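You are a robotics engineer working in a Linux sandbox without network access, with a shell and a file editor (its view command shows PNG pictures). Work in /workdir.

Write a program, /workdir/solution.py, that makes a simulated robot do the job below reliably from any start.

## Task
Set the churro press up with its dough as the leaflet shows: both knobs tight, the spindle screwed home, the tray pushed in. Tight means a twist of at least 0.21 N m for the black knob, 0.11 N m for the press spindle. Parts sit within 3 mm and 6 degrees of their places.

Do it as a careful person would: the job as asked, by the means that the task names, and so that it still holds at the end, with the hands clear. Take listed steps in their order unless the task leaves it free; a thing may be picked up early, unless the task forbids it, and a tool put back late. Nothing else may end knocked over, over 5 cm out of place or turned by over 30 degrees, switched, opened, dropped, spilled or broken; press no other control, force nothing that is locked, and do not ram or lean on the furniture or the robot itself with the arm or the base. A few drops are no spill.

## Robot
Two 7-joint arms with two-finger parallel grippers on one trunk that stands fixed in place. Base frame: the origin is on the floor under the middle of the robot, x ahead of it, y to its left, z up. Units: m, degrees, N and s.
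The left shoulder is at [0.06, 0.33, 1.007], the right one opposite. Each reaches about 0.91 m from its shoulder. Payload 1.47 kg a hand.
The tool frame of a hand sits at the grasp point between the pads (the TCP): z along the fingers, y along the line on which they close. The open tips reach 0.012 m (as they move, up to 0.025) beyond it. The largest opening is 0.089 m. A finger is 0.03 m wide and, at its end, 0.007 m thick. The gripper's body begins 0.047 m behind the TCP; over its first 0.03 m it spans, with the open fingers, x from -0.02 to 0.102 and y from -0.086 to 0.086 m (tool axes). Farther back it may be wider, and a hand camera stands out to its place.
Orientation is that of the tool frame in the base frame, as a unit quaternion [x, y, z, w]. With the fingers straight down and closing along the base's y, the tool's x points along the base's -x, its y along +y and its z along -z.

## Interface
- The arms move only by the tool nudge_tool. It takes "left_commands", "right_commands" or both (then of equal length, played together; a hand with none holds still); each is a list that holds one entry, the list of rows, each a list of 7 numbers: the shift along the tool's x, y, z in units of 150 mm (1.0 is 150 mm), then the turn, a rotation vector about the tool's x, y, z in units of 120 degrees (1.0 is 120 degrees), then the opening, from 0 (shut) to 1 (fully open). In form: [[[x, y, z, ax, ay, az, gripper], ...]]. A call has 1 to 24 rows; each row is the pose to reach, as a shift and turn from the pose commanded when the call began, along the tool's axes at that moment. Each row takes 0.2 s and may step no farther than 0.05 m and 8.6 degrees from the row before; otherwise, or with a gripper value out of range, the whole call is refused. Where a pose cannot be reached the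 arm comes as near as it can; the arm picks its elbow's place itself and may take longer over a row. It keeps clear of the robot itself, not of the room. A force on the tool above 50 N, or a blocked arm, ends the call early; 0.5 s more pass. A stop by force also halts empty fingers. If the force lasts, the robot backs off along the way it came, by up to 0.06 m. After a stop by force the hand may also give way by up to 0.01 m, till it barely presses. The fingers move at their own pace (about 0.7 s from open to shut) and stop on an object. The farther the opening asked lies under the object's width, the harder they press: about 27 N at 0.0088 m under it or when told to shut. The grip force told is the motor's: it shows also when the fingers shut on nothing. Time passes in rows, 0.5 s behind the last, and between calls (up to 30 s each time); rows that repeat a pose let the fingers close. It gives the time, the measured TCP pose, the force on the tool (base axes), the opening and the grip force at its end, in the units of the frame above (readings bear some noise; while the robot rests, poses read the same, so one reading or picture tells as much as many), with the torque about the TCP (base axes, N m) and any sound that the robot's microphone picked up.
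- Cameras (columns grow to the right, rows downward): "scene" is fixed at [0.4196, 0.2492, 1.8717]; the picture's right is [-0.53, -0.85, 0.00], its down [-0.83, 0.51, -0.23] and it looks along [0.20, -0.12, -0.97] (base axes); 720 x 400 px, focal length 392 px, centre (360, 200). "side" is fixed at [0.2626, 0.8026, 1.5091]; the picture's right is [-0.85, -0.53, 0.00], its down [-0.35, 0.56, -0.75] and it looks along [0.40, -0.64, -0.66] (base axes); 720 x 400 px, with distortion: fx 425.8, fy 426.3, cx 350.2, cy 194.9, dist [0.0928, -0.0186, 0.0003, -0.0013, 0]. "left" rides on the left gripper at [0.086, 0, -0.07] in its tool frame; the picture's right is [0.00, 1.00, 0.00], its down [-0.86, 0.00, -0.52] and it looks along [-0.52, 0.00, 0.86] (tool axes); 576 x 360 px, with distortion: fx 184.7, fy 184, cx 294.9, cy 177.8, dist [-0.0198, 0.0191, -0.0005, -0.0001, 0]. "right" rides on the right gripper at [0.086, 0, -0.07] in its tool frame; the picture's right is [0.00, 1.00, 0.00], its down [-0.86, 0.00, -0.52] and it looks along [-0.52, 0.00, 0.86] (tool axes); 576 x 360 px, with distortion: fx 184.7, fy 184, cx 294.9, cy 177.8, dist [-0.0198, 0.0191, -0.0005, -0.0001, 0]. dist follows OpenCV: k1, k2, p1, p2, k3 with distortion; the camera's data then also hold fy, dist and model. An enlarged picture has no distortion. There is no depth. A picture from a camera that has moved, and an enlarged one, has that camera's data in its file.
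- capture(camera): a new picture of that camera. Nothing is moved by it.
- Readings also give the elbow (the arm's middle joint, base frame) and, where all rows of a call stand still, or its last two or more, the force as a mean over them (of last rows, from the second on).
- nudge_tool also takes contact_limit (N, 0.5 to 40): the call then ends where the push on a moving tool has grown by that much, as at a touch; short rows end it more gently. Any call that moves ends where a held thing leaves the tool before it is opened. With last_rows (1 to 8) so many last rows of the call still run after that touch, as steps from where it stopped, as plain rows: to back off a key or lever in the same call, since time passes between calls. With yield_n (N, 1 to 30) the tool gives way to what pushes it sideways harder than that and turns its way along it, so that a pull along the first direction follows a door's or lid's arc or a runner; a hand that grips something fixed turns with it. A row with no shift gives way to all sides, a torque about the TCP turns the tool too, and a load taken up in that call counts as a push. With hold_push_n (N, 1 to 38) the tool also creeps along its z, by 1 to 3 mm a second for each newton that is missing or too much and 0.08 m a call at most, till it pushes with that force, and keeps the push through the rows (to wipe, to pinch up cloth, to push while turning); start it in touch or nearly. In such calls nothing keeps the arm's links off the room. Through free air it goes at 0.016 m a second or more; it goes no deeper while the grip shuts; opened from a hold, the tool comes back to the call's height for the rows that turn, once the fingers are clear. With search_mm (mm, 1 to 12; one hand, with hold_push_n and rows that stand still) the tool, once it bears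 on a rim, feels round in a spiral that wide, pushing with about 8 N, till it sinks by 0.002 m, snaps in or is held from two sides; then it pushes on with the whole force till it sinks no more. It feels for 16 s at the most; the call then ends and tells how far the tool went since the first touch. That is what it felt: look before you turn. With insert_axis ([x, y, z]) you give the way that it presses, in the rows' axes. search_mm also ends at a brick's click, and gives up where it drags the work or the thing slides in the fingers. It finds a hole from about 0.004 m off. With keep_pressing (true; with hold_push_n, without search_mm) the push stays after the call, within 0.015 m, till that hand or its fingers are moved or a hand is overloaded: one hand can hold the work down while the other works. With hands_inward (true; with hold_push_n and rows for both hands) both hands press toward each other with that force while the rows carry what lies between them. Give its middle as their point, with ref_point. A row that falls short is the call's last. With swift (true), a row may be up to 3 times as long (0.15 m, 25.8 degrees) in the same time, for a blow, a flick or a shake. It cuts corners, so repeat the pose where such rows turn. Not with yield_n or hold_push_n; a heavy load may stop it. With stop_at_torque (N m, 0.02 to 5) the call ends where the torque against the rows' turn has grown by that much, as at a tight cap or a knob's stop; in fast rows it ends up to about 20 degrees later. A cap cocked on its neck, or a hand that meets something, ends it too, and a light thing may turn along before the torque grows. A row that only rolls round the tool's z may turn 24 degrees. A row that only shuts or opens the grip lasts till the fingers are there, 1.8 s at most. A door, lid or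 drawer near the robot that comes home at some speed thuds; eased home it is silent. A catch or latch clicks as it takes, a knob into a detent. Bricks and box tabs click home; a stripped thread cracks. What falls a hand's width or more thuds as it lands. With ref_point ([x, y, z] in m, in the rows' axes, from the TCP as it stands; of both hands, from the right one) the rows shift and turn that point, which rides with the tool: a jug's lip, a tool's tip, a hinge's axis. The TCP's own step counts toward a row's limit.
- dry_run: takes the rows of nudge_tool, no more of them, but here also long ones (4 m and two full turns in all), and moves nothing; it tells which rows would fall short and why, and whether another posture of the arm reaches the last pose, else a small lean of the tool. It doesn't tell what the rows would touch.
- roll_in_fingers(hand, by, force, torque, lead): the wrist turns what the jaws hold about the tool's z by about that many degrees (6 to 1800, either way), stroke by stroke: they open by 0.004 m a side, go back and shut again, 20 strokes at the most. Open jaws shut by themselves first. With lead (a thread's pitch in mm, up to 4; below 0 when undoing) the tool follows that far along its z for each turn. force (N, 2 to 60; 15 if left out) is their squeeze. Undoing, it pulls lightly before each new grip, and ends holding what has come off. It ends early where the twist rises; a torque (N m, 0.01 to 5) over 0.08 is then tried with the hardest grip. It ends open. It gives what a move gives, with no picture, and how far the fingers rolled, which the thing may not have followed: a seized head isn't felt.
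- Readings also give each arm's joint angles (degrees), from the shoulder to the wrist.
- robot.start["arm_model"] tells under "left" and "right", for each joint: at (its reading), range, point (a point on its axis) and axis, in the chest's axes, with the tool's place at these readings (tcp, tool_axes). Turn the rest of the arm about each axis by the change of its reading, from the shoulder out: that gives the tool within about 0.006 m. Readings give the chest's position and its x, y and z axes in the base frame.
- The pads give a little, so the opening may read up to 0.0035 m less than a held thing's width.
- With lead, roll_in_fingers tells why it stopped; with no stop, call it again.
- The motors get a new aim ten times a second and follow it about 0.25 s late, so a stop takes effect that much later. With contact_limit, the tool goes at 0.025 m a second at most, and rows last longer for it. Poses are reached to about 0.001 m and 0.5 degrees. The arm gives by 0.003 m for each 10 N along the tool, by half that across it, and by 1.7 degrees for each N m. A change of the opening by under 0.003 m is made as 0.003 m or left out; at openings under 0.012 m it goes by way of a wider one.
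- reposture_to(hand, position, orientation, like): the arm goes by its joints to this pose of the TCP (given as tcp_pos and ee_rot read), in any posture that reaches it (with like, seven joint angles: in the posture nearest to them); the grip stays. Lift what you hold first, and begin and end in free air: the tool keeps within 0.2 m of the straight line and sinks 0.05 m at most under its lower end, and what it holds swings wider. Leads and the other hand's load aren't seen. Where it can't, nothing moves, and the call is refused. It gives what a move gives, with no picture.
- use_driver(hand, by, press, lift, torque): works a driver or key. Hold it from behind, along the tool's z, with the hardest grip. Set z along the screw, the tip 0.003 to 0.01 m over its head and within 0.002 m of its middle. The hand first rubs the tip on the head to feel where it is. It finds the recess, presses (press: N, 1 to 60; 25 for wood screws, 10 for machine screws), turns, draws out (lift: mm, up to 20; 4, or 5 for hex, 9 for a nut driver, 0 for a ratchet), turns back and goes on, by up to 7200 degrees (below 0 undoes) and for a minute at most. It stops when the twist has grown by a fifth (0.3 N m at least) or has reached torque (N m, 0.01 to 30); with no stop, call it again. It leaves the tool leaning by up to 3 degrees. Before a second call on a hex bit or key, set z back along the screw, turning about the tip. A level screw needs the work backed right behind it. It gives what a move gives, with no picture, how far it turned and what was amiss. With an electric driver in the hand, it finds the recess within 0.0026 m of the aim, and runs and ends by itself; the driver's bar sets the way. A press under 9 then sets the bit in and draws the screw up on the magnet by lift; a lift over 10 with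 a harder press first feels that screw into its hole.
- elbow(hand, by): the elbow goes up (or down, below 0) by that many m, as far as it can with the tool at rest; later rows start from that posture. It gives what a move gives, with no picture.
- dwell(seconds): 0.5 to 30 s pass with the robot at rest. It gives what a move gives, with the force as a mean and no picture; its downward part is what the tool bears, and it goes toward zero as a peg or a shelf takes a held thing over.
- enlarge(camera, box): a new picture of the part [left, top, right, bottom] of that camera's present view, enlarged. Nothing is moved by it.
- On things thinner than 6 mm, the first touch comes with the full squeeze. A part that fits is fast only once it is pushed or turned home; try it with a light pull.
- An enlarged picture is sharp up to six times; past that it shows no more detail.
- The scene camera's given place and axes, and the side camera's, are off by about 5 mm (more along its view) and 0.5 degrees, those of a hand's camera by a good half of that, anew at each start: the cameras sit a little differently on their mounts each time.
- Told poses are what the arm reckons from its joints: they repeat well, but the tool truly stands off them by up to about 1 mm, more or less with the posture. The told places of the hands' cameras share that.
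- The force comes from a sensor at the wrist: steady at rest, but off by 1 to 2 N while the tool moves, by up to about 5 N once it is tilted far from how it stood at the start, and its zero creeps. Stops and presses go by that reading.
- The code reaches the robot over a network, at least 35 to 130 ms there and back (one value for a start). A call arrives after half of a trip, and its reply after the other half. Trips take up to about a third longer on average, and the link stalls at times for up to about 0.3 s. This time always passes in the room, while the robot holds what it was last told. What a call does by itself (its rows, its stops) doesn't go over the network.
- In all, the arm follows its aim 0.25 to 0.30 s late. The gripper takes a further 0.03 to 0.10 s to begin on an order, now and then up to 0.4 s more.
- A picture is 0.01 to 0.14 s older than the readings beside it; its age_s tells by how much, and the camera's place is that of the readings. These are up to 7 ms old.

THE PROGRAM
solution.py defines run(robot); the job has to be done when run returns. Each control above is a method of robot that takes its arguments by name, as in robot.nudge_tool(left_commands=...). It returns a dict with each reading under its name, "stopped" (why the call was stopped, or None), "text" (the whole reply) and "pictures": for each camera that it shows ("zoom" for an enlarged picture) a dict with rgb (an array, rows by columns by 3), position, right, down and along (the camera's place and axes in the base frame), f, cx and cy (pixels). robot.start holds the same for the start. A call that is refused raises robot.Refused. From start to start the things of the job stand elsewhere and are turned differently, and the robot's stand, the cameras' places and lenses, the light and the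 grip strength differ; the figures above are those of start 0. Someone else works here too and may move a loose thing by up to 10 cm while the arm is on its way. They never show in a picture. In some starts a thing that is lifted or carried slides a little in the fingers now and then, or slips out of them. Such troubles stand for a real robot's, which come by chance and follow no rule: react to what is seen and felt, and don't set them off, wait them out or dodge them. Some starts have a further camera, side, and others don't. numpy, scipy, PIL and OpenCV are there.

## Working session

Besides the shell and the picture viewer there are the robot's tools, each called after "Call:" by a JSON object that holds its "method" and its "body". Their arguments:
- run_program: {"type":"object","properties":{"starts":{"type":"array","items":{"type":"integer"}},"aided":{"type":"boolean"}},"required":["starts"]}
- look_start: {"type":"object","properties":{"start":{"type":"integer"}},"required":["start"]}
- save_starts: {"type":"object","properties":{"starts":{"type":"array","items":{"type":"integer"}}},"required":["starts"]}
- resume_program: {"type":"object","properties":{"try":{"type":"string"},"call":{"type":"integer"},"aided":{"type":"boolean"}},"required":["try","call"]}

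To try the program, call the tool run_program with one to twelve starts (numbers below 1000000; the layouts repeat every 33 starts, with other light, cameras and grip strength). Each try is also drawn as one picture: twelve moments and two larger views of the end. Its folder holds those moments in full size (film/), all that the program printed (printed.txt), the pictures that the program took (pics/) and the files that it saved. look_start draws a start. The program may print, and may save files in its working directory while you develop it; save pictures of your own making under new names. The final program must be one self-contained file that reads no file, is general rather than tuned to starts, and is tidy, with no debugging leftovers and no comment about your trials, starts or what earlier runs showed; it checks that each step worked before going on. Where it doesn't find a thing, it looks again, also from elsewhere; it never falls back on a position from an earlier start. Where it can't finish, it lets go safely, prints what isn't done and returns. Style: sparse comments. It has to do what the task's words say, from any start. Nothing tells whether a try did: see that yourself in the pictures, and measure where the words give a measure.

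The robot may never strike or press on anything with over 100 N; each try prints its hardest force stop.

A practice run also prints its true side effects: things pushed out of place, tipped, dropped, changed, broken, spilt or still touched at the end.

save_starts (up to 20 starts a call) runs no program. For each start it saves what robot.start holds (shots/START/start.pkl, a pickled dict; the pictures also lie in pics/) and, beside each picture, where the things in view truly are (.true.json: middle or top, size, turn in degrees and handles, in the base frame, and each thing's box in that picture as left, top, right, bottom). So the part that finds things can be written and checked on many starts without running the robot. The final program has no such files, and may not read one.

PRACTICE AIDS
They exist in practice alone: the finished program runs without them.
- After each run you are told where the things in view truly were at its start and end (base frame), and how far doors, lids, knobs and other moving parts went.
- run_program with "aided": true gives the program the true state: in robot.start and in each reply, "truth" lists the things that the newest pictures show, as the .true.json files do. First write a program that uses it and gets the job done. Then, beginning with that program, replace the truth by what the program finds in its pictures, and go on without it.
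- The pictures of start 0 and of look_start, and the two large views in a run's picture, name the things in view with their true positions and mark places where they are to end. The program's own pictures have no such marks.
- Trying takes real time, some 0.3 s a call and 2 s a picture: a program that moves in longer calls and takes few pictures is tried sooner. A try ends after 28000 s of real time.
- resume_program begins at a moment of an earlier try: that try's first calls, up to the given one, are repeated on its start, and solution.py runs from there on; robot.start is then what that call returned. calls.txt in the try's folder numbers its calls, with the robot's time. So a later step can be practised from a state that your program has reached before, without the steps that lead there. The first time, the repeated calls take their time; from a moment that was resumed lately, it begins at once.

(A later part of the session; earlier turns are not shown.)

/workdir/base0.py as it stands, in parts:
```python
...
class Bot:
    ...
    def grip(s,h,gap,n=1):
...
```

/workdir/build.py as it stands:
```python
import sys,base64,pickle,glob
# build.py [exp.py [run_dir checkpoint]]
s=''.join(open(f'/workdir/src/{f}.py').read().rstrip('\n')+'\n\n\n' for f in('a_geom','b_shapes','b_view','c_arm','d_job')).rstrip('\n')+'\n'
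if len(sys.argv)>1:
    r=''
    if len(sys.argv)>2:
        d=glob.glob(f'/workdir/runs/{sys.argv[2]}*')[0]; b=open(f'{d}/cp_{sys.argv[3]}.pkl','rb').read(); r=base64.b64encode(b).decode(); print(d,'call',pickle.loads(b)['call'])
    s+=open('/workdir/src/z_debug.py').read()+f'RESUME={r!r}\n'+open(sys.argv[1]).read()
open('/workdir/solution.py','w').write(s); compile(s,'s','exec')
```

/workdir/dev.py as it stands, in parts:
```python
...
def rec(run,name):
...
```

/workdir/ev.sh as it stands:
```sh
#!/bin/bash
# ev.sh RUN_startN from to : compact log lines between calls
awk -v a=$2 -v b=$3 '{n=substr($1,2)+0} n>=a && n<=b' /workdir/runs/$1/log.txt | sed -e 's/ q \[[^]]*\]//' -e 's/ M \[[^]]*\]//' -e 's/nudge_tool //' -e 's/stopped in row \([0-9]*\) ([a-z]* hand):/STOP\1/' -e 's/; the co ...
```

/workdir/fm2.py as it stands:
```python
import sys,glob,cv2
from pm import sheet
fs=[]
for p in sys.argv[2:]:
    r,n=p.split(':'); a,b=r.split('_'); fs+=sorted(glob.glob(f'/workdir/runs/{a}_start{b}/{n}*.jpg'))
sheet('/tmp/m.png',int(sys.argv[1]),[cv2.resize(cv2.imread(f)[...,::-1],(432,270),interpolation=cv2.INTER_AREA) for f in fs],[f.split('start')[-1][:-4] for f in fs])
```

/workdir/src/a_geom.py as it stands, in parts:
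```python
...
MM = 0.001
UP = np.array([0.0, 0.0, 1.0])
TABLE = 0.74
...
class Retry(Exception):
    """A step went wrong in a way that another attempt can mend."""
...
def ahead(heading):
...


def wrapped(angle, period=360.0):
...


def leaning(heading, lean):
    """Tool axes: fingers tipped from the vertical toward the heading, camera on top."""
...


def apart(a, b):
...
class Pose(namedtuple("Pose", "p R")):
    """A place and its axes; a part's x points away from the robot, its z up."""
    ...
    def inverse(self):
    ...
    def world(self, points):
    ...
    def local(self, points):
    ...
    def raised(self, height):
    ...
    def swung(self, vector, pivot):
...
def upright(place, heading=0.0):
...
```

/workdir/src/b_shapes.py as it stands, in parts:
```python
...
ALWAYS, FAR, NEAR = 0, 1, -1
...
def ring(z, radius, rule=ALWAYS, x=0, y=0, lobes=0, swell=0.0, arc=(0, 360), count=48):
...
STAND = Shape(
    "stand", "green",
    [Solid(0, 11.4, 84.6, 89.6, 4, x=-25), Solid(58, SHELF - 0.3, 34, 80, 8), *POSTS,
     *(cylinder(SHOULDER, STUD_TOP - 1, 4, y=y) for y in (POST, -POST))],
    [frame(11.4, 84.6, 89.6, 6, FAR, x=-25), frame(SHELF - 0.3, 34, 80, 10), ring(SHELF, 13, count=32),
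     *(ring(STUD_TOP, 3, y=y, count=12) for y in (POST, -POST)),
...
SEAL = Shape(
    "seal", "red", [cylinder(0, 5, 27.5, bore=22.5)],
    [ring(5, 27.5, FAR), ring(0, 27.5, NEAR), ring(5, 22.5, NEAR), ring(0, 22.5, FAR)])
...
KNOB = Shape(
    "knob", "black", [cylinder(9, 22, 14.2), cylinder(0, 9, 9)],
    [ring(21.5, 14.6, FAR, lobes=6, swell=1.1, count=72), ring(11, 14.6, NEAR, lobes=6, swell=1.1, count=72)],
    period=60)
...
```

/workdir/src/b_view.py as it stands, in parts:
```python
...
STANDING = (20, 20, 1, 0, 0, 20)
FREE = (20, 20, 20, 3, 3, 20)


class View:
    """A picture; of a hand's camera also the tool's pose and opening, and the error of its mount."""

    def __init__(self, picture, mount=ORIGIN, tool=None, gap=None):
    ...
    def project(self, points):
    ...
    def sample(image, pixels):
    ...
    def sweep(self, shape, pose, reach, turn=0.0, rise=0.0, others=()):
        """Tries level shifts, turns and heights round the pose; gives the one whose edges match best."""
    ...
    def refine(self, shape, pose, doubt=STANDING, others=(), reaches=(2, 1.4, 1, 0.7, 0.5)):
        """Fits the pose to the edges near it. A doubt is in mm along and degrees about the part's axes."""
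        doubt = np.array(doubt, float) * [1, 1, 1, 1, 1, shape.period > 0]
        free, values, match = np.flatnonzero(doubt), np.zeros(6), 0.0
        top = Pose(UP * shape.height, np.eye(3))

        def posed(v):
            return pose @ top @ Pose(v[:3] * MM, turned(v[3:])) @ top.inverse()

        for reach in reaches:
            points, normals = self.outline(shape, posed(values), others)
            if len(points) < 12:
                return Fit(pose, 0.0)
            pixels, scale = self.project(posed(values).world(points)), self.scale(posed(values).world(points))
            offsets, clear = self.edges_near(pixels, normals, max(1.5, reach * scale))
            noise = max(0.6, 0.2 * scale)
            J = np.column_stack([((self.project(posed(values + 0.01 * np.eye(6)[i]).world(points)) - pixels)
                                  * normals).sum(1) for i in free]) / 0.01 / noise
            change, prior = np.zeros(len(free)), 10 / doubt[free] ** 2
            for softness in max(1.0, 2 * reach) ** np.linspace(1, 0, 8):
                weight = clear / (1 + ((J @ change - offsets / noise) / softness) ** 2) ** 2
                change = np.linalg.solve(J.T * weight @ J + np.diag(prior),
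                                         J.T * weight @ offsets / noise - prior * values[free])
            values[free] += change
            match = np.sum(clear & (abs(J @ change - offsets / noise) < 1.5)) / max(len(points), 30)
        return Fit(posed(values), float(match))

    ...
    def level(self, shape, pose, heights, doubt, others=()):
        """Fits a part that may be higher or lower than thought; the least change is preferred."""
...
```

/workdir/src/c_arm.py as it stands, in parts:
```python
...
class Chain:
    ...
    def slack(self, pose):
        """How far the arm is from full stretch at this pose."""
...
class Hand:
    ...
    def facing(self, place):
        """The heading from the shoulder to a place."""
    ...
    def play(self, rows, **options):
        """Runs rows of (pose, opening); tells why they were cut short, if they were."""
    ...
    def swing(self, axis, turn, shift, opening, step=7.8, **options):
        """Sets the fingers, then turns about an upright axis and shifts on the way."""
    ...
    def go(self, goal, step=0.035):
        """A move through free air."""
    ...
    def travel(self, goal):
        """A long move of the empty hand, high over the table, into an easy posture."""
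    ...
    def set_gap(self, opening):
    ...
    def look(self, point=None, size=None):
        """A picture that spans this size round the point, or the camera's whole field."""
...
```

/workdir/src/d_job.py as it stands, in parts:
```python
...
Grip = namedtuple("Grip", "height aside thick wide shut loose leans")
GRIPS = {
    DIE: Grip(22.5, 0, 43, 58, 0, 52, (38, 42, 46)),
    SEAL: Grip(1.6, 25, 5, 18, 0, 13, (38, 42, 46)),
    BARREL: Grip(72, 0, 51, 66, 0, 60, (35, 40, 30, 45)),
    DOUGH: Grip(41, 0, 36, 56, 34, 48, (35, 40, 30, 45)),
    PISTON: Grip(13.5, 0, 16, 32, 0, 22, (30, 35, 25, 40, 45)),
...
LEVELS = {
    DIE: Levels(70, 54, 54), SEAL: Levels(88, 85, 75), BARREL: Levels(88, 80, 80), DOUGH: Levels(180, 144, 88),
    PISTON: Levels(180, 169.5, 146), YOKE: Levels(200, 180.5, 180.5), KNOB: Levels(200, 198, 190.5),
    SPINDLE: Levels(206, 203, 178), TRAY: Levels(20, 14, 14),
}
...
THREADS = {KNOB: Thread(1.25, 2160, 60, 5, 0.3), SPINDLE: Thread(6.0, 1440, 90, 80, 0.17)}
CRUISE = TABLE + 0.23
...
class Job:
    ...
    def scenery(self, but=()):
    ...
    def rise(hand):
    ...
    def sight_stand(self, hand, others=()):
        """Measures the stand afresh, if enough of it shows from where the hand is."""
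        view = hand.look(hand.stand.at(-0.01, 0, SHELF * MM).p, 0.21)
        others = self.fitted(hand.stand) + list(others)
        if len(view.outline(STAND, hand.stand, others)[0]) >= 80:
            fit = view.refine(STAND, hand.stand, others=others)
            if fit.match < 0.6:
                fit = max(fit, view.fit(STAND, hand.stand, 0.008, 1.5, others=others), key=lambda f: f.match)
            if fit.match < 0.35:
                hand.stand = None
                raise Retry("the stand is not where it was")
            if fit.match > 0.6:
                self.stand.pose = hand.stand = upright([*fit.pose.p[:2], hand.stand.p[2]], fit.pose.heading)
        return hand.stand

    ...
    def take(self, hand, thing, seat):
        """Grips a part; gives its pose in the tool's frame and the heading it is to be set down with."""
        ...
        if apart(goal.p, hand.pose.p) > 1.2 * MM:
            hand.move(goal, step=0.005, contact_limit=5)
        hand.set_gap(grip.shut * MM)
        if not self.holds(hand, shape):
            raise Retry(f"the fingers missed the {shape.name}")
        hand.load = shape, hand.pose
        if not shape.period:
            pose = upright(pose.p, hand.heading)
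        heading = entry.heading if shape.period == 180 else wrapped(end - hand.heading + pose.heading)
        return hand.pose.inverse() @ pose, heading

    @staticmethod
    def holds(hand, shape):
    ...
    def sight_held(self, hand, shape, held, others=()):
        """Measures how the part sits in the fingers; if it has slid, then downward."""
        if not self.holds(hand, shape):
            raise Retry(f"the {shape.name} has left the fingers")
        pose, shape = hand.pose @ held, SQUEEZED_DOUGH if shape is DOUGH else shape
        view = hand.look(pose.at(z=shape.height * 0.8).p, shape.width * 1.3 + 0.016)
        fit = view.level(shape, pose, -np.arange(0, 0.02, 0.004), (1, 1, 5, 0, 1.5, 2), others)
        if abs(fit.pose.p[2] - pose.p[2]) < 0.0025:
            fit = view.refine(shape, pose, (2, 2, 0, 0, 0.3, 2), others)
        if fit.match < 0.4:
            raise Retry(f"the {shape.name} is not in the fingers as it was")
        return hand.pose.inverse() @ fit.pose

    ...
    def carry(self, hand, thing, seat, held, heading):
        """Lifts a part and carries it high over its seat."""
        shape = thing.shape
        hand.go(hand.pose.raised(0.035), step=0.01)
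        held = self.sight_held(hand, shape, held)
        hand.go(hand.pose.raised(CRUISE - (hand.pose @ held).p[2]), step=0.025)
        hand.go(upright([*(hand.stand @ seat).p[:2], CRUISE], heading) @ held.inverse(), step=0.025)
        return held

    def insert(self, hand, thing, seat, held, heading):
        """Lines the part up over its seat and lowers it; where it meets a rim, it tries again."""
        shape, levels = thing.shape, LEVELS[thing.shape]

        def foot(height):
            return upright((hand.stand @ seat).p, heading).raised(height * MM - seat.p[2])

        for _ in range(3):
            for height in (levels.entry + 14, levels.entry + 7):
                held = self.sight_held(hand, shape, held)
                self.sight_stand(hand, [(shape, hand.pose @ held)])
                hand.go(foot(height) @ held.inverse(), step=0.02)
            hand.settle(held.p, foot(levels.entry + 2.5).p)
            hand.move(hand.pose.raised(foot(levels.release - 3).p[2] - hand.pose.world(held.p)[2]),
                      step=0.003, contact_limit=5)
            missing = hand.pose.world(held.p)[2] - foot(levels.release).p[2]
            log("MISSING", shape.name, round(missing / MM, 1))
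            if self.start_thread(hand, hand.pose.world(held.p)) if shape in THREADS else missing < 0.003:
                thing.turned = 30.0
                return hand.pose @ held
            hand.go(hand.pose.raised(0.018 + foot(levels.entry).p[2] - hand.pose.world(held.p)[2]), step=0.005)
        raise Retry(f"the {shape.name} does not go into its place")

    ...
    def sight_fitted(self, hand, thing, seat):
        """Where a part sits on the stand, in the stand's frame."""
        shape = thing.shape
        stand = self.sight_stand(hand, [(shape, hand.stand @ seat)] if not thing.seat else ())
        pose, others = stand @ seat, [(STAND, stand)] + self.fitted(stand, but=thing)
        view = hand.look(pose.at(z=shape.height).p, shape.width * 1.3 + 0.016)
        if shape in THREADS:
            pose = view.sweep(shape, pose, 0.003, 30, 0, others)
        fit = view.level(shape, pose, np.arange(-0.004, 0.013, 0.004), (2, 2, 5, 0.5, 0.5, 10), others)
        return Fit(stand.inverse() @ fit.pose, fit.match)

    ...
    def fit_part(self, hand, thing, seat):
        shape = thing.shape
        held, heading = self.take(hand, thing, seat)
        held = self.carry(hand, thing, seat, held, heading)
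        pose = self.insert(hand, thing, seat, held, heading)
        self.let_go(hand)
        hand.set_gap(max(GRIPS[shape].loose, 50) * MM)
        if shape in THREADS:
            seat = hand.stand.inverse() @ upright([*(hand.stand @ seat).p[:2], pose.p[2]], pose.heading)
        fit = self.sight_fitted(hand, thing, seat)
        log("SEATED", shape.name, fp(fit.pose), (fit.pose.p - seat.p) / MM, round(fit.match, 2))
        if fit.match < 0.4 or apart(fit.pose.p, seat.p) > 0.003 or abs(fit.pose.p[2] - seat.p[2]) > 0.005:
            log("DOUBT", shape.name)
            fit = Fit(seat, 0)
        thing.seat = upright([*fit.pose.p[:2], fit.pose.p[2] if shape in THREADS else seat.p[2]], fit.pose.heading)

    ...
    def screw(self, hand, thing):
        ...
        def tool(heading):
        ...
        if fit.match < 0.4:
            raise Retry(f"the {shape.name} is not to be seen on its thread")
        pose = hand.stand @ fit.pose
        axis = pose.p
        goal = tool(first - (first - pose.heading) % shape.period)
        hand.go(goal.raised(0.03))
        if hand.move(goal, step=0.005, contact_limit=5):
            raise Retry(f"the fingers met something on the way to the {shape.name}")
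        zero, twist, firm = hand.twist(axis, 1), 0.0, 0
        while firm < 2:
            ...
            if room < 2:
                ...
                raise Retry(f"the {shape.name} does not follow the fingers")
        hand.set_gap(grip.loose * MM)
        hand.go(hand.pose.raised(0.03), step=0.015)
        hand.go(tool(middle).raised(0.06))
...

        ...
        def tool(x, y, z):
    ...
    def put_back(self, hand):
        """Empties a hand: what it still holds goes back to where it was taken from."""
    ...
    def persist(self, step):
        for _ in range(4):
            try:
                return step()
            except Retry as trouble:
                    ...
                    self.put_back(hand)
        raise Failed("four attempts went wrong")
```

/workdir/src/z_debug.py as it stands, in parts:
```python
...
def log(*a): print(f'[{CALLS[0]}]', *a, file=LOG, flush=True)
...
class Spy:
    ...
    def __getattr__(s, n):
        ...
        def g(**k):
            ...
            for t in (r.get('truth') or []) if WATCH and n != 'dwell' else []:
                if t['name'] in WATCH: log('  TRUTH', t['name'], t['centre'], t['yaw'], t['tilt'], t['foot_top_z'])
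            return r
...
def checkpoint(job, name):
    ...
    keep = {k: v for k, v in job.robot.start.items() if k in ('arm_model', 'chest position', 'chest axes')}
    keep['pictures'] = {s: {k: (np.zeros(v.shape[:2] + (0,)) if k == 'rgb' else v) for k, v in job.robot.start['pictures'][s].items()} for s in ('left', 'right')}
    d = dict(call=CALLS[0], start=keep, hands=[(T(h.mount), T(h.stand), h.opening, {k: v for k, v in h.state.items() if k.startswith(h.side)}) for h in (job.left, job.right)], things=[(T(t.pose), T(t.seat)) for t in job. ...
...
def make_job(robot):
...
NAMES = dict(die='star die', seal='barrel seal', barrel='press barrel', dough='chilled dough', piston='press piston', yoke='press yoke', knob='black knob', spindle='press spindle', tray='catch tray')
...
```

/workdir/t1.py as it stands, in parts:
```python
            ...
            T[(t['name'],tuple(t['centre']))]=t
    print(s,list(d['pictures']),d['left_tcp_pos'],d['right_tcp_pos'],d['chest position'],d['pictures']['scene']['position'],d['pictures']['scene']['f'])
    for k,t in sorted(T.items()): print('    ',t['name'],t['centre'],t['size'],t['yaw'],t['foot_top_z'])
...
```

```bash
cd /workdir && grep -E "FIT.*knob" runs/027_start8/log.txt | cut -c1-130 | head -12; grep -E "FIT.*knob" runs/027_start6/log.txt | cut -c1-130 | head -8; ls runs/027_start8/*knob.jpg | head -3; cat pm.py
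```

```text
[221] FIT f093_knob sight_loose fit match 1.00 [ 611.02 -138.91  740.14] h-15.6 t0.0 d [-0.82  0.39  0.27]
[224] FIT f094_knob sight_loose fit match 1.00 [ 611.   -138.91  740.15] h-15.6 t0.0 d [-0.02 -0.01  0.28]
[227] FIT f095_knob sight_held level match 1.00 [ 610.14 -139.22  775.54] h-14.7 t0.0 d [-0.76 -0.5   0.67]
[227] FIT f096_knob sight_held refine match 0.91 [ 610.16 -139.26  774.87] h-15.2 t0.0 d [-0.73 -0.54  0.  ]
[230] FIT f097_knob sight_held level match 0.90 [700.88 208.17 971.4 ] h-66.0 t0.2 d [-0.02 -0.45  1.02]
[230] FIT f098_knob sight_held refine match 0.83 [700.74 208.23 970.39] h-66.0 t0.2 d [-0.17 -0.39 -0.  ]
[233] FIT f099_knob sight_held level match 0.89 [700.93 207.22 954.58] h-66.4 t0.1 d [-0.23 -0.22  1.11]
[233] FIT f100_knob sight_held refine match 0.84 [700.83 207.29 953.47] h-66.1 t0.1 d [-0.32 -0.15 -0.  ]
[249] FIT f102_knob sight_fitted level match 0.92 [701.82 207.01 938.83] h-96.1 t0.0 d [ 0.01 -0.01  0.05]
[256] FIT f103_knob sight_loose fit match 0.56 [ 544.95 -205.29  739.62] h10.9 t0.0 d [-0.89 -0.64 -0.25]
[259] FIT f104_knob sight_loose fit match 0.46 [ 544.97 -205.5   739.74] h7.5 t0.0 d [ 0.01 -0.21 -0.13]
[266] FIT f105_knob sight_loose fit match 0.65 [ 545.05 -205.48  739.6 ] h11.1 t0.0 d [-0.47 -0.6  -0.27]
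[228] FIT f091_knob sight_loose fit match 0.67 [ 580.15 -176.52  740.26] h5.0 t0.0 d [0.05 0.07 0.33]
[231] FIT f092_knob sight_loose fit match 0.81 [ 580.54 -176.17  740.2 ] h5.6 t0.0 d [0.39 0.34 0.28]
[234] FIT f093_knob sight_held level match 1.00 [ 579.65 -175.67  776.22] h5.7 t0.0 d [-0.29  1.01  1.69]
[234] FIT f094_knob sight_held refine match 0.65 [ 579.64 -175.94  774.52] h5.6 t0.0 d [-0.3   0.74  0.  ]
[243] FIT f095_knob sight_loose fit match 0.42 [ 649.34 -185.32  739.86] h-1.1 t0.0 d [ 4.2   1.19 -0.07]
[250] FIT f096_knob sight_loose fit match 0.38 [ 648.44 -185.47  739.91] h-1.1 t0.0 d [ 1.49  1.05 -0.01]
[257] FIT f097_knob sight_loose fit match 0.40 [ 648.73 -185.36  739.92] h-0.9 t0.0 d [1.86 1.31 0.  ]
runs/027_start8/f093_knob.jpg
runs/027_start8/f094_knob.jpg
runs/027_start8/f095_knob.jpg
import sys,cv2,pickle,numpy as np
def sheet(out,nc,ims,names=None):
    H=max(i.shape[0] for i in ims); W=max(i.shape[1] for i in ims)
    nr=(len(ims)+nc-1)//nc
    m=np.zeros((nr*H,nc*W,3),np.uint8)
    for k,i in enumerate(ims):
        i=np.ascontiguousarray(i)
        if names: cv2.putText(i,names[k],(4,14),0,0.5,(255,255,0),1)
        m[k//nc*H:k//nc*H+i.shape[0],k%nc*W:k%nc*W+i.shape[1]]=i
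    cv2.imwrite(out,m[...,::-1])
if __name__=='__main__':
    fs=sys.argv[3:]
    sheet(sys.argv[1],int(sys.argv[2]),[pickle.load(open(f,'rb'))['rgb'].copy() for f in fs],[f.split('/')[-1][:-4] for f in fs])
```

```bash
cd /workdir && python3 fm2.py 3 027_8:f093 027_8:f103 027_8:f104 027_6:f091 027_6:f095 027_8:f097
```

```text
(no output)
```

View /tmp/m.png

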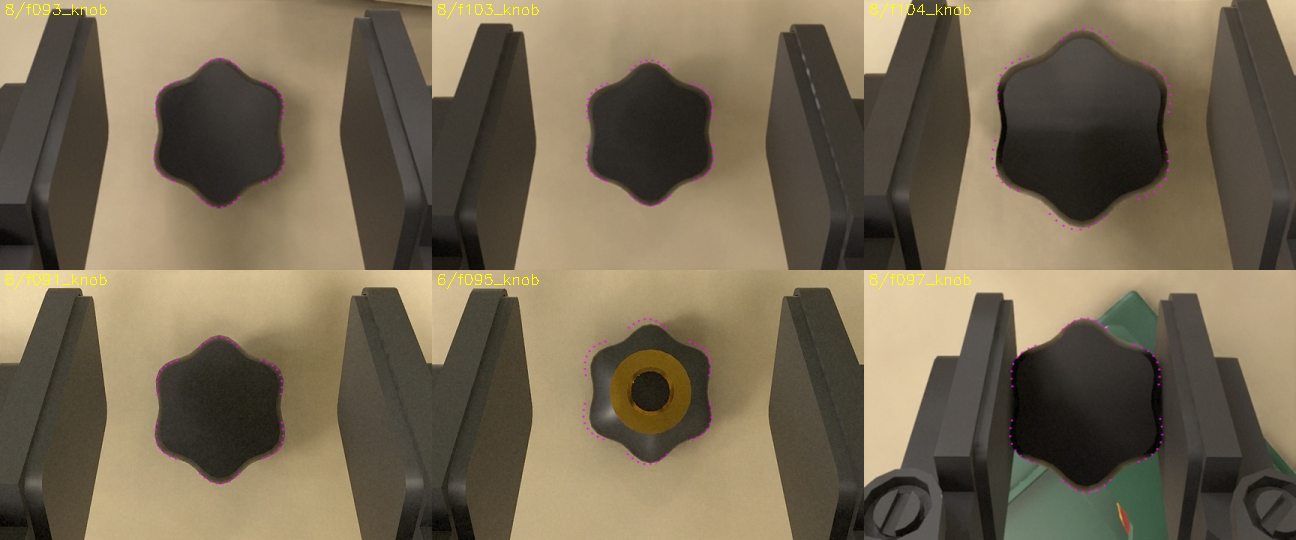

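```bash
cd /workdir && cat > t9.py <<'E'
from dev import *
import re
V=[]
for s in (1,2,3,4,5,7,8,9,11,12):
    for l in open(f'runs/027_start{s}/log.txt'):
        m=re.search(r'FIT (f\d+_knob) sight_loose',l)
        if m: V.append(rec(f'027_start{s}/',m.group(1)))
print(len(V))
# radial profile of the silhouette: assume it lies at height z, measure radius vs angle
A=[];
for v in V:
    pose=v.was
    a=np.radians(np.arange(0,360,3.)); r=14.4+1.1*np.cos(6*a)
    P=np.c_[r*np.cos(a),r*np.sin(a),20+0*a]; Q=P+np.c_[np.cos(a),np.sin(a),0*a]*.1
    p=v.project(pose.world(P*MM)); q=v.project(pose.world(Q*MM)); k=np.linalg.norm(q-p,axis=1)*10; n=(q-p)/np.linalg.norm(q-p,axis=1)[:,None]
    t=np.arange(-2,2.01,.05)
    prof=v.sample(v.tone.sum(2),p[:,None]+n[:,None]*t[:,None]*k[:,None,None])
    g=np.gradient(prof,axis=1); off=t[g.argmax(1)]
    e=pose.local(v.eye.p)/MM
    R=r+off
    X=np.c_[np.ones(len(a)),np.cos(a),np.sin(a),np.cos(6*a),np.sin(6*a),np.cos(12*a)]
    c=np.linalg.lstsq(X,R,rcond=None)[0]
    A.append(np.r_[e,c[0],np.hypot(c[3],c[4]),c[5],np.std(R-X@c)])
A=np.array(A); A=A[np.argsort(A[:,2])]; print(A[::3])
E
python3 t9.py
```

```text
Traceback (most recent call last):
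  File "/workdir/t9.py", line 7, in <module>
    if m: V.append(rec(f'027_start{s}/',m.group(1)))
                   ~~~^^^^^^^^^^^^^^^^^^^^^^^^^^^^^
  File "/workdir/dev.py", line 18, in rec
    f=glob.glob(f'/workdir/runs/{run}*/{name}*.pkl')[0]; d=pickle.load(open(f,'rb'))
      ~~~~~~~~~~~~~~~~~~~~~~~~~~~~~~~~~~~~~~~~~~~~~~^^^
IndexError: list index out of range
```

```bash
cd /workdir && sed -i "s#glob.glob(f'/workdir/runs/{run}\*/{name}\*.pkl')#glob.glob(f'/workdir/runs/{run}/{name}*.pkl')#" dev.py && sed -i "s#rec(f'027_start{s}/'#rec(f'027_start{s}'#" t9.py && python3 t9.py
```

```text
48
[[ 12.03   0.95 136.16  14.28   1.2   -0.03   0.26]
 [ 12.24   0.   136.65  14.31   1.18  -0.04   0.25]
 [  3.73   6.55 139.68  14.63   1.14   0.01   0.33]
 [ 11.07   7.79 140.07  14.74   1.09   0.06   0.48]
 [  7.34  11.47 140.66  14.62   1.15   0.04   0.34]
 [ -4.94   1.42 140.79  14.72   1.16   0.03   0.16]
 [ 10.01   3.35 141.47  14.6    1.2    0.06   0.38]
 [ -6.13  -6.13 144.22  14.83   1.18   0.01   0.11]
 [ 12.56  -1.05 176.07  14.53   1.1    0.01   0.08]
 [ 12.58  -0.75 177.01  14.49   1.1   -0.01   0.14]
 [  0.2    1.5  179.18  14.82   1.18   0.01   0.08]
 [  7.71  11.67 179.43  14.8    1.15   0.03   0.12]
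 [ -1.67   0.15 179.82  14.87   1.16  -0.     0.14]
 [  8.99  -1.29 180.41  14.85   1.15   0.01   0.05]
 [  8.57  -2.7  181.32  14.82   1.16   0.02   0.16]
 [ 13.27   0.49 184.3   14.8    1.15   0.01   0.1 ]]
```

```bash
cd /workdir && bash ev.sh 027_start12 134 175 140; python3 fm2.py 3 "027_12:f0[56]?_dough"
```

```text
[134] r [ 607.6 -332.7 1000.2] F [0. 0. 0.3] gap 56.2 0.0 
[134] T [0.612,-0.333,0.773] -106.0 0 [0.744,0.802]
[135] r [ 608.1 -331.9 849.9] F [0.2 0. 0.6] gap 56.2 0.1 
[136] FIT f059_dough loose fit match 0.96 [ 611.88 -332.32 744.25] h-0.0 t0.0 d [ 0.24 -0.23 0.1 ]
[137] r [ 607.7 -332.2 836.6] F [ 0.2 -0.1 0.4] gap 56.2 0.1 
[138] r [ 607.9 -332.8 813.5] F [0.2 0.1 0.4] gap 56.2 0.1 cl5 
[139] FIT f060_dough loose fit match 1.00 [ 611.94 -331.94 744.23] h-0.0 t0.0 d [0.06 0.38 0.08]
[140] r [ 608. -333.1 814. ] F [ 0.3 -0.4 1.2] gap 35.1 3.3 
[140] T [0.613,-0.334,0.773] -106.0 0 [0.744,0.802]
[141] r [ 607.6 -332.4 848.6] F [ 0.4 -0.1 -0.3] gap 35.1 2.9 
[141] T [0.612,-0.333,0.808] -106.0 0 [0.778,0.837]
[142] T [0.612,-0.333,0.808] -106.0 0 [0.779,0.837]
[142] FIT f061_dough held level match 0.36 [ 611.34 -330.54 779.38] h-0.4 t0.1 d [-0.2 0.57 0.63]
[142] FIT f062_dough held refine match 0.35 [ 611.02 -330.56 778.75] h-0.4 t0.1 d [-0.52 0.55 0. ]
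[142] RETRY the dough is not in the fingers as it was
[143] r [ 608.9 -333.1 813.9] F [ 0.2 -0.5 0.5] gap 35.5 3.6 cl3 STOP11 
[143] T [0.614,-0.334,0.773] -106.0 0 [0.744,0.802]
[144] r [ 608.9 -333. 813.9] F [ 0.3 -0.1 0.4] gap 48.0 0.0 
[145] r [ 608.8 -333. 853.9] F [ 0.2 -0.1 0.2] gap 48.0 0.0 
[146] r [ 608.7 -333.2 1020.3] F [0.4 0.1 0.5] gap 48.0 0.0 
[147] reposture_to r [ 512. -331.8 1010.4] F [ 0.2 -0.3 0.3] gap 48.0 0.1 
[149] r [ 511.9 -331.8 1009.4] F [ 0.2 -0.1 0.4] gap 56.2 0.0 
[150] r [ 609. -333.5 1000.6] F [ 0. -0.1 0.4] gap 56.2 0.1 
[151] r [ 609.6 -333.4 850.3] F [0.3 0. 0.6] gap 56.2 0.1 
[152] FIT f063_dough loose fit match 0.96 [ 613.14 -333.45 744.37] h-0.0 t0.0 d [-0.03 0.25 0.22]
[153] r [ 608.9 -333.7 837.1] F [ 0.3 -0.1 0.3] gap 56.2 0.1 
[154] r [ 609.3 -333.7 812.8] F [ 0.2 -0.2 0.5] gap 56.2 0.1 cl5 
[155] FIT f064_dough loose fit match 0.99 [ 613.18 -333.42 744.26] h-0.0 t0.0 d [0.03 0.04 0.12]
[156] r [ 609.2 -333.7 813.3] F [ 0.7 -0.2 1. ] gap 33.1 22.6 
[157] r [ 608.6 -333.2 830.3] F [0. 0.6 0. ] gap 35.9 0.1 STOP3 the held thing left the tool
[157] RETRY the right hand did not get there (STOP3 the held thing left the tool
[158] r [ 609. -333.3 830.4] F [0.4 0.2 0.5] gap 48.0 0.0 
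[159] r [ 608.3 -333.4 870.4] F [ 0.1 -0.2 0.5] gap 48.0 0.0 
[160] r [ 608.2 -333.3 1020.3] F [0.4 0.3 0.3] gap 48.0 0.0 
[161] reposture_to r [ 513.3 -333.4 1009.7] F [0.3 0.1 0.8] gap 48.0 0.1 
[163] r [ 513.5 -333.3 1009.9] F [ 0.2 -0.1 0.8] gap 56.2 0.0 
[164] r [ 610.7 -333.6 999.4] F [ 0.2 -0.1 0.3] gap 56.2 0.0 
[165] r [ 609.7 -334.6 850.8] F [0. 0.1 0.8] gap 56.2 0.0 
[166] FIT f065_dough loose fit match 0.57 [ 613.66 -334.53 744.22] h-0.0 t0.0 d [-0.7 -0.36 0.08]
[167] r [ 609.9 -334.2 835.6] F [0.4 0. 0.6] gap 56.2 0.0 
[168] r [ 609.6 -334.8 814.5] F [ 0.3 -0.2 0.6] gap 56.2 0.1 cl5 
[169] FIT f066_dough loose fit match 0.60 [ 613.7 -333.22 744.21] h-0.0 t0.0 d [0.04 1.31 0.06]
[170] r [ 609.4 -333.4 813.5] F [ 0.2 -0.2 0.8] gap 56.2 0.0 cl5 
[171] r [ 609.6 -333.7 813.4] F [0.5 0. 1.9] gap 34.7 2.0 
[172] r [ 609.4 -333.7 848.3] F [ 0.2 -0.1 -0.3] gap 34.7 1.8 
[172] T [0.614,-0.334,0.808] -106.0 0 [0.779,0.837]
[173] FIT f067_dough held level match 0.81 [ 613.82 -333.45 778.42] h0.0 t0.0 d [ 0.37 -0.23 -0.63]
[173] FIT f068_dough held refine match 0.73 [ 614.03 -333.37 779.05] h0.0 t0.0 d [ 0.57 -0.15 -0. ]
[174] r [ 608.4 -333.5 1039.6] F [ 0.4 -0.1 -0.4] gap 34.7 2.0 
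[174] T [0.614,-0.334,0.999] -106.0 0 [0.97,1.028]
[175] r [ 762.4 89.6 1039. ] F [ 0.2 0.2 -0.1] gap 34.7 1.7 
[175] T [0.767,0.091,0.997] -69.0 1 [0.968,1.026]
```

```bash
cd /workdir && python3 fm2.py 3 027_12:f060 027_12:f062 027_12:f064 027_12:f065 027_12:f068 027_7:f056; for s in 1 2 3 4 5 6 7 8 9 11; do grep -E "FIT.*dough sight_(held refine|fitted)" runs/027_start$s/log.txt | awk '{printf "%s ", $7}'; grep -A1 -E "gap 3[3-6].* r " runs/027_start$s/log.txt | head -0;  grep -E "nudge_tool r.*gap 3[3-6]" runs/027_start$s/log.txt | head -1 | sed 's/.*gap//; s/q .*//'; done
```

```text
0.86 0.77 0.80 0.99  35.1 3.5 
0.80 0.74 0.73 0.52  35.7 3.0 
0.92 0.85 0.91 0.95  35.6 3.5 
0.44 0.98  35.2 3.2 
0.94 0.92 0.90 0.53  35.6 2.9 
0.87 0.92 0.98  35.6 3.5 
0.98 1.00 0.98 0.96  35.6 3.6 
0.93 0.93 0.90 0.35  35.2 3.2 
0.86 0.95 0.97 1.00  35.3 2.9 
0.79 0.58 0.64 0.50  34.7 4.3 
```

View /tmp/m.png

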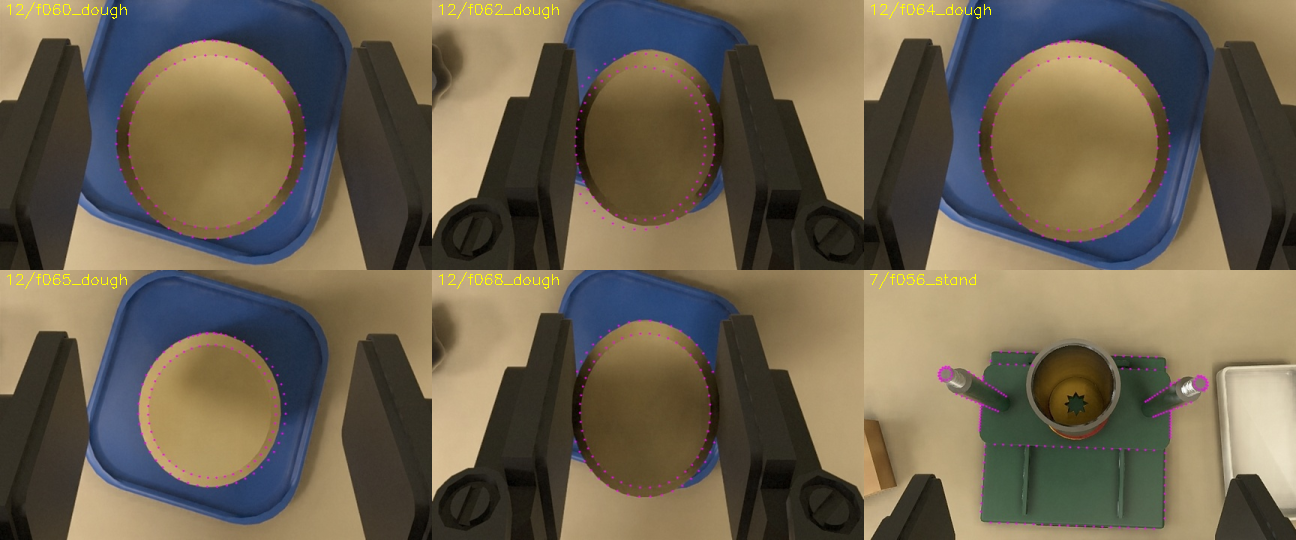

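```bash
cd /workdir && for f in runs/0[01]*/log.txt runs/02[0-6]*/log.txt; do grep -H -E "nudge_tool r.*gap (3[3-7]|39|4[0-2])\.[0-9] [0-9]" $f | sed -e 's/runs.//; s/.log.txt:/ /; s/nudge_tool//; s/ F .*gap/ gap/; s/ q .*//' | awk '$(NF)>0.5' | head -2; done | head -40; grep -l -i dough e*.py t*.py
```

```text
013_start0 [129]  r [ 640.6 -343.6  814.3] gap 35.7 3.4
013_start0 [130]  r [ 640.7 -343.6  849. ] gap 35.1 3.2
e3.py
t5.py
```

```bash
cd /workdir && python3 - <<'E'
import re
def sub(f,a,b,n=1):
    s=open(f).read(); assert s.count(a)>=1,(f,a); open(f,'w').write(s.replace(a,b) if n==0 else s.replace(a,b,n))
sub('src/b_shapes.py','[ring(21.5, 14.6, FAR, lobes=6, swell=1.1, count=72), ring(11, 14.6, NEAR','[ring(21.5, 14.45, FAR, lobes=6, swell=1.15, count=72), ring(11, 14.6, NEAR')
sub('src/b_view.py','noise = max(0.6, 0.2 * scale)','noise = max(0.6, 0.25 * scale)')
J='src/d_job.py'
sub(J,'SEAL: Grip(1.6,','SEAL: Grip(0.7,')
sub(J,'DOUGH: Grip(41, 0, 36, 56, 34, 48,','DOUGH: Grip(41, 0, 37, 56, 36, 48,')
sub(J,'''        fit = view.level(shape, pose, -np.arange(0, 0.02, 0.004), (1, 1, 5, 0, 1.5, 2), others)
        if abs(fit.pose.p[2] - pose.p[2]) < 0.0025:
            fit = view.refine(shape, pose, (2, 2, 0, 0, 0.3, 2), others)
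        if fit.match < 0.4:
''','''
        def fitted(start):
            fit = view.level(shape, start, -np.arange(0, 0.02, 0.004), (1, 1, 5, 0, 1.5, 2), others)
            slid = abs(fit.pose.p[2] - start.p[2]) > 0.0025
            return fit if slid else view.refine(shape, start, (2, 2, 0, 0, 0.3, 2), others)

        fit = fitted(pose)
        if fit.match < 0.75:
            fit = best(fit, fitted(view.sweep(shape, pose, 0.006, 6, 0, others)))
        if fit.match < 0.4:
''')
sub('src/b_view.py','''FREE = (20, 20, 20, 3, 3, 20)
''','''FREE = (20, 20, 20, 3, 3, 20)


def best(*fits):
    return max(fits, key=lambda fit: fit.match)
''')
sub(J,'fit = max(fit, view.fit(STAND, hand.stand, 0.008, 1.5, others=others), key=lambda f: f.match)','fit = best(fit, view.fit(STAND, hand.stand, 0.008, 1.5, others=others))')
sub(J,'''        if shape in THREADS:
            pose = view.sweep(shape, pose, 0.003, 30, 0, others)
        fit = view.level(shape, pose, np.arange(-0.004, 0.013, 0.004), (2, 2, 5, 0.5, 0.5, 10), others)
''','''        fit = best(*(view.level(shape, start, np.arange(-0.004, 0.013, 0.004), (2, 2, 5, 0.5, 0.5, 10), others)
                     for start in (pose, view.sweep(shape, pose, 0.003, 30 * (shape in THREADS), 0, others))))
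''')
sub(J,'''        heading = entry.heading if shape.period == 180 else wrapped(end - hand.heading + pose.heading)
        return hand.pose.inverse() @ pose, heading
''','''        heading = entry.heading if shape.period == 180 else wrapped(end - hand.heading + pose.heading)
        held = hand.pose.inverse() @ pose
        return held if grip.aside else Pose(held.p * [1, 0, 1], held.R), heading
''')
# insertion: go as deep as the grip first taken allows
sub(J,'''        for _ in range(3):
            for height in (levels.entry + 14''','''        unslid = held
        for _ in range(3):
            for height in (levels.entry + 14''')
sub(J,'foot(levels.release - 3).p[2] - hand.pose.world(held.p)[2]),','foot(levels.release - 3).p[2] - hand.pose.world(unslid.p)[2]),')
sub(J,'''        held = self.carry(hand, thing, seat, held, heading)
''','''        self.carry(hand, thing, seat, held, heading)
''')
sub(J,'''        hand.go(upright([*(hand.stand @ seat).p[:2], CRUISE], heading) @ held.inverse(), step=0.025)
        return held
''','''        hand.go(upright([*(hand.stand @ seat).p[:2], CRUISE], heading) @ held.inverse(), step=0.025)
''')
s=open(J).read()
a=s.index('        zero, twist, firm = hand.twist'); b=s.index('        hand.set_gap(grip.loose * MM)\n        hand.go(hand.pose.raised(0.03), step=0.015)')
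s=s[:a]+'''        zero, probes, firm = hand.twist(axis, 4), 0, 0
        while firm < 2:
            before, rest = hand.heading, thread.length - thing.turned
            room = wrapped(before - last)
            if room < 2:
                turn = wrapped(first - before)
                hand.swing(axis, turn, tool(first).p - hand.pose.swung(UP * turn, axis).p, grip.loose * MM)
                zero = hand.twist(axis, 4) if rest < 200 else zero
                continue
            feeling = rest < 45 or probes > 0
            turn = min(room, 4 if feeling else rest - 40)
            stopped = hand.swing(axis, -turn, -UP * thread.pitch * MM * turn / 360, 0, 7.8,
                                 **({} if feeling else {"stop_at_torque": 0.2}))
            thing.turned += wrapped(before - hand.heading)
            probes = 4 if stopped else probes - 1
            if feeling:
                twist = hand.twist(axis, 3) - zero
                firm = firm + 1 if twist > thread.tight else 0
                log("TWIST", round(thing.turned), round(twist, 2))
            if not self.holds(hand, shape) or rest < -200:
                thing.turned = min(thing.turned, thread.length - 45)
                raise Retry(f"the {shape.name} does not follow the fingers")
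'''+s[b:]
s=s.replace('for _ in range(4):\n            try:\n                return step()','for _ in range(7):\n            try:\n                return step()').replace('four attempts','seven attempts')
open(J,'w').write(s)
E
cat > e14.py <<'E'
def run(robot):
    job=make_job(robot); rng=np.random.default_rng(int(abs(robot.start['right_tcp_pos'][0])*1e4)); L,R=job.left,job.right
    keep=lambda v: dict(picture=v.picture,eye=tuple(v.eye),tool=tuple(v.tool),gap=v.gap)
    for k,(hand,thing) in enumerate([(L,job.piston),(L,job.seal),(L,job.die),(L,job.barrel),(L,job.spindle),(R,job.knobs[0]),(R,job.dough),(R,job.knobs[1]),(R,job.yoke)]):
        try:
            shape=thing.shape
            held,_=job.take(hand,thing,upright(np.array([0,0,LEVELS[shape].home])*MM))
            log('GRIP',shape.name,hand.gap/MM,hand.squeeze)
            hand.go(hand.pose.raised(0.035),step=0.01); held=job.sight_held(hand,shape,held)
            start=hand.pose; n=8; j=rng.integers(1,n)
            hand.play([(start.raised(0.024*(i+1)),hand.opening if i<j else GRIPS[shape].thick*MM+rng.uniform(.003,.008)) for i in range(n)])
            hand.load=None; hand.set_gap(0.06); job.rise(hand); job.robot.dwell(seconds=3)
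            D=start.world(held.p); was=thing.pose; thing.pose=None
            h=hand.facing(D)
            def goal(place,back,side):
                h=hand.facing(place)
                for b in np.arange(back,0.36,0.02):
                    g=Pose(np.r_[(place-b*ahead(h)+side*ahead(h+90))[:2],TABLE+0.27],leaning(h,35))
                    if hand.chain.slack(g)>0.05: break
                return g
            hand.travel(goal(D,0.1,0)); views=[keep(hand.look(np.r_[D[:2],TABLE],0.36))]
            r=job.robot.enlarge(camera=hand.side,box=[0,0,576,360]); views.append(keep(View(r['pictures']['zoom'],hand.mount,hand.pose,hand.gap)))
            truth=r['truth']; mine=[t for t in truth if t['name']==NAMES[shape.name]]
            if shape is KNOB and len(mine)>1:
                o=[t for t in job.knobs if t is not thing][0]
                if o.pose: mine.sort(key=lambda t:-apart(t['centre'],o.pose.p))
            if mine:
                t=mine[0]; P=np.array(t['centre'])+np.r_[rng.normal(0,.006,2),0]
                log('DROP',k,shape.name,'from',round(35+24*j),'moved',round(apart(P,D)/MM),'tilt',t['tilt'],t['foot_top_z'],t['centre'])
                if shape is not SEAL:
                  for back,side in((0.12,0.13),(0.12,-0.13),(0.26,0)):
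                    hand.go(goal(P,back,side)); views.append(keep(hand.look(P,0.16)))
            else: log('DROP',k,shape.name,'unseen')
            pickle.dump(dict(views=views,truth=truth,mine=mine[:1],name=shape.name,D=D,scenery=[(a.name,tuple(b)) for a,b in job.scenery()]),open(f'drop{k}.pkl','wb'))
            if mine: thing.pose=upright([*t['centre'][:2],TABLE])
        except Exception:
            log('ERR',k,traceback.format_exc().split('\n')[-2])
            try: job.put_back(hand)
            except Exception: pass
E
python3 build.py e14.py
```

```text
(no output)
```

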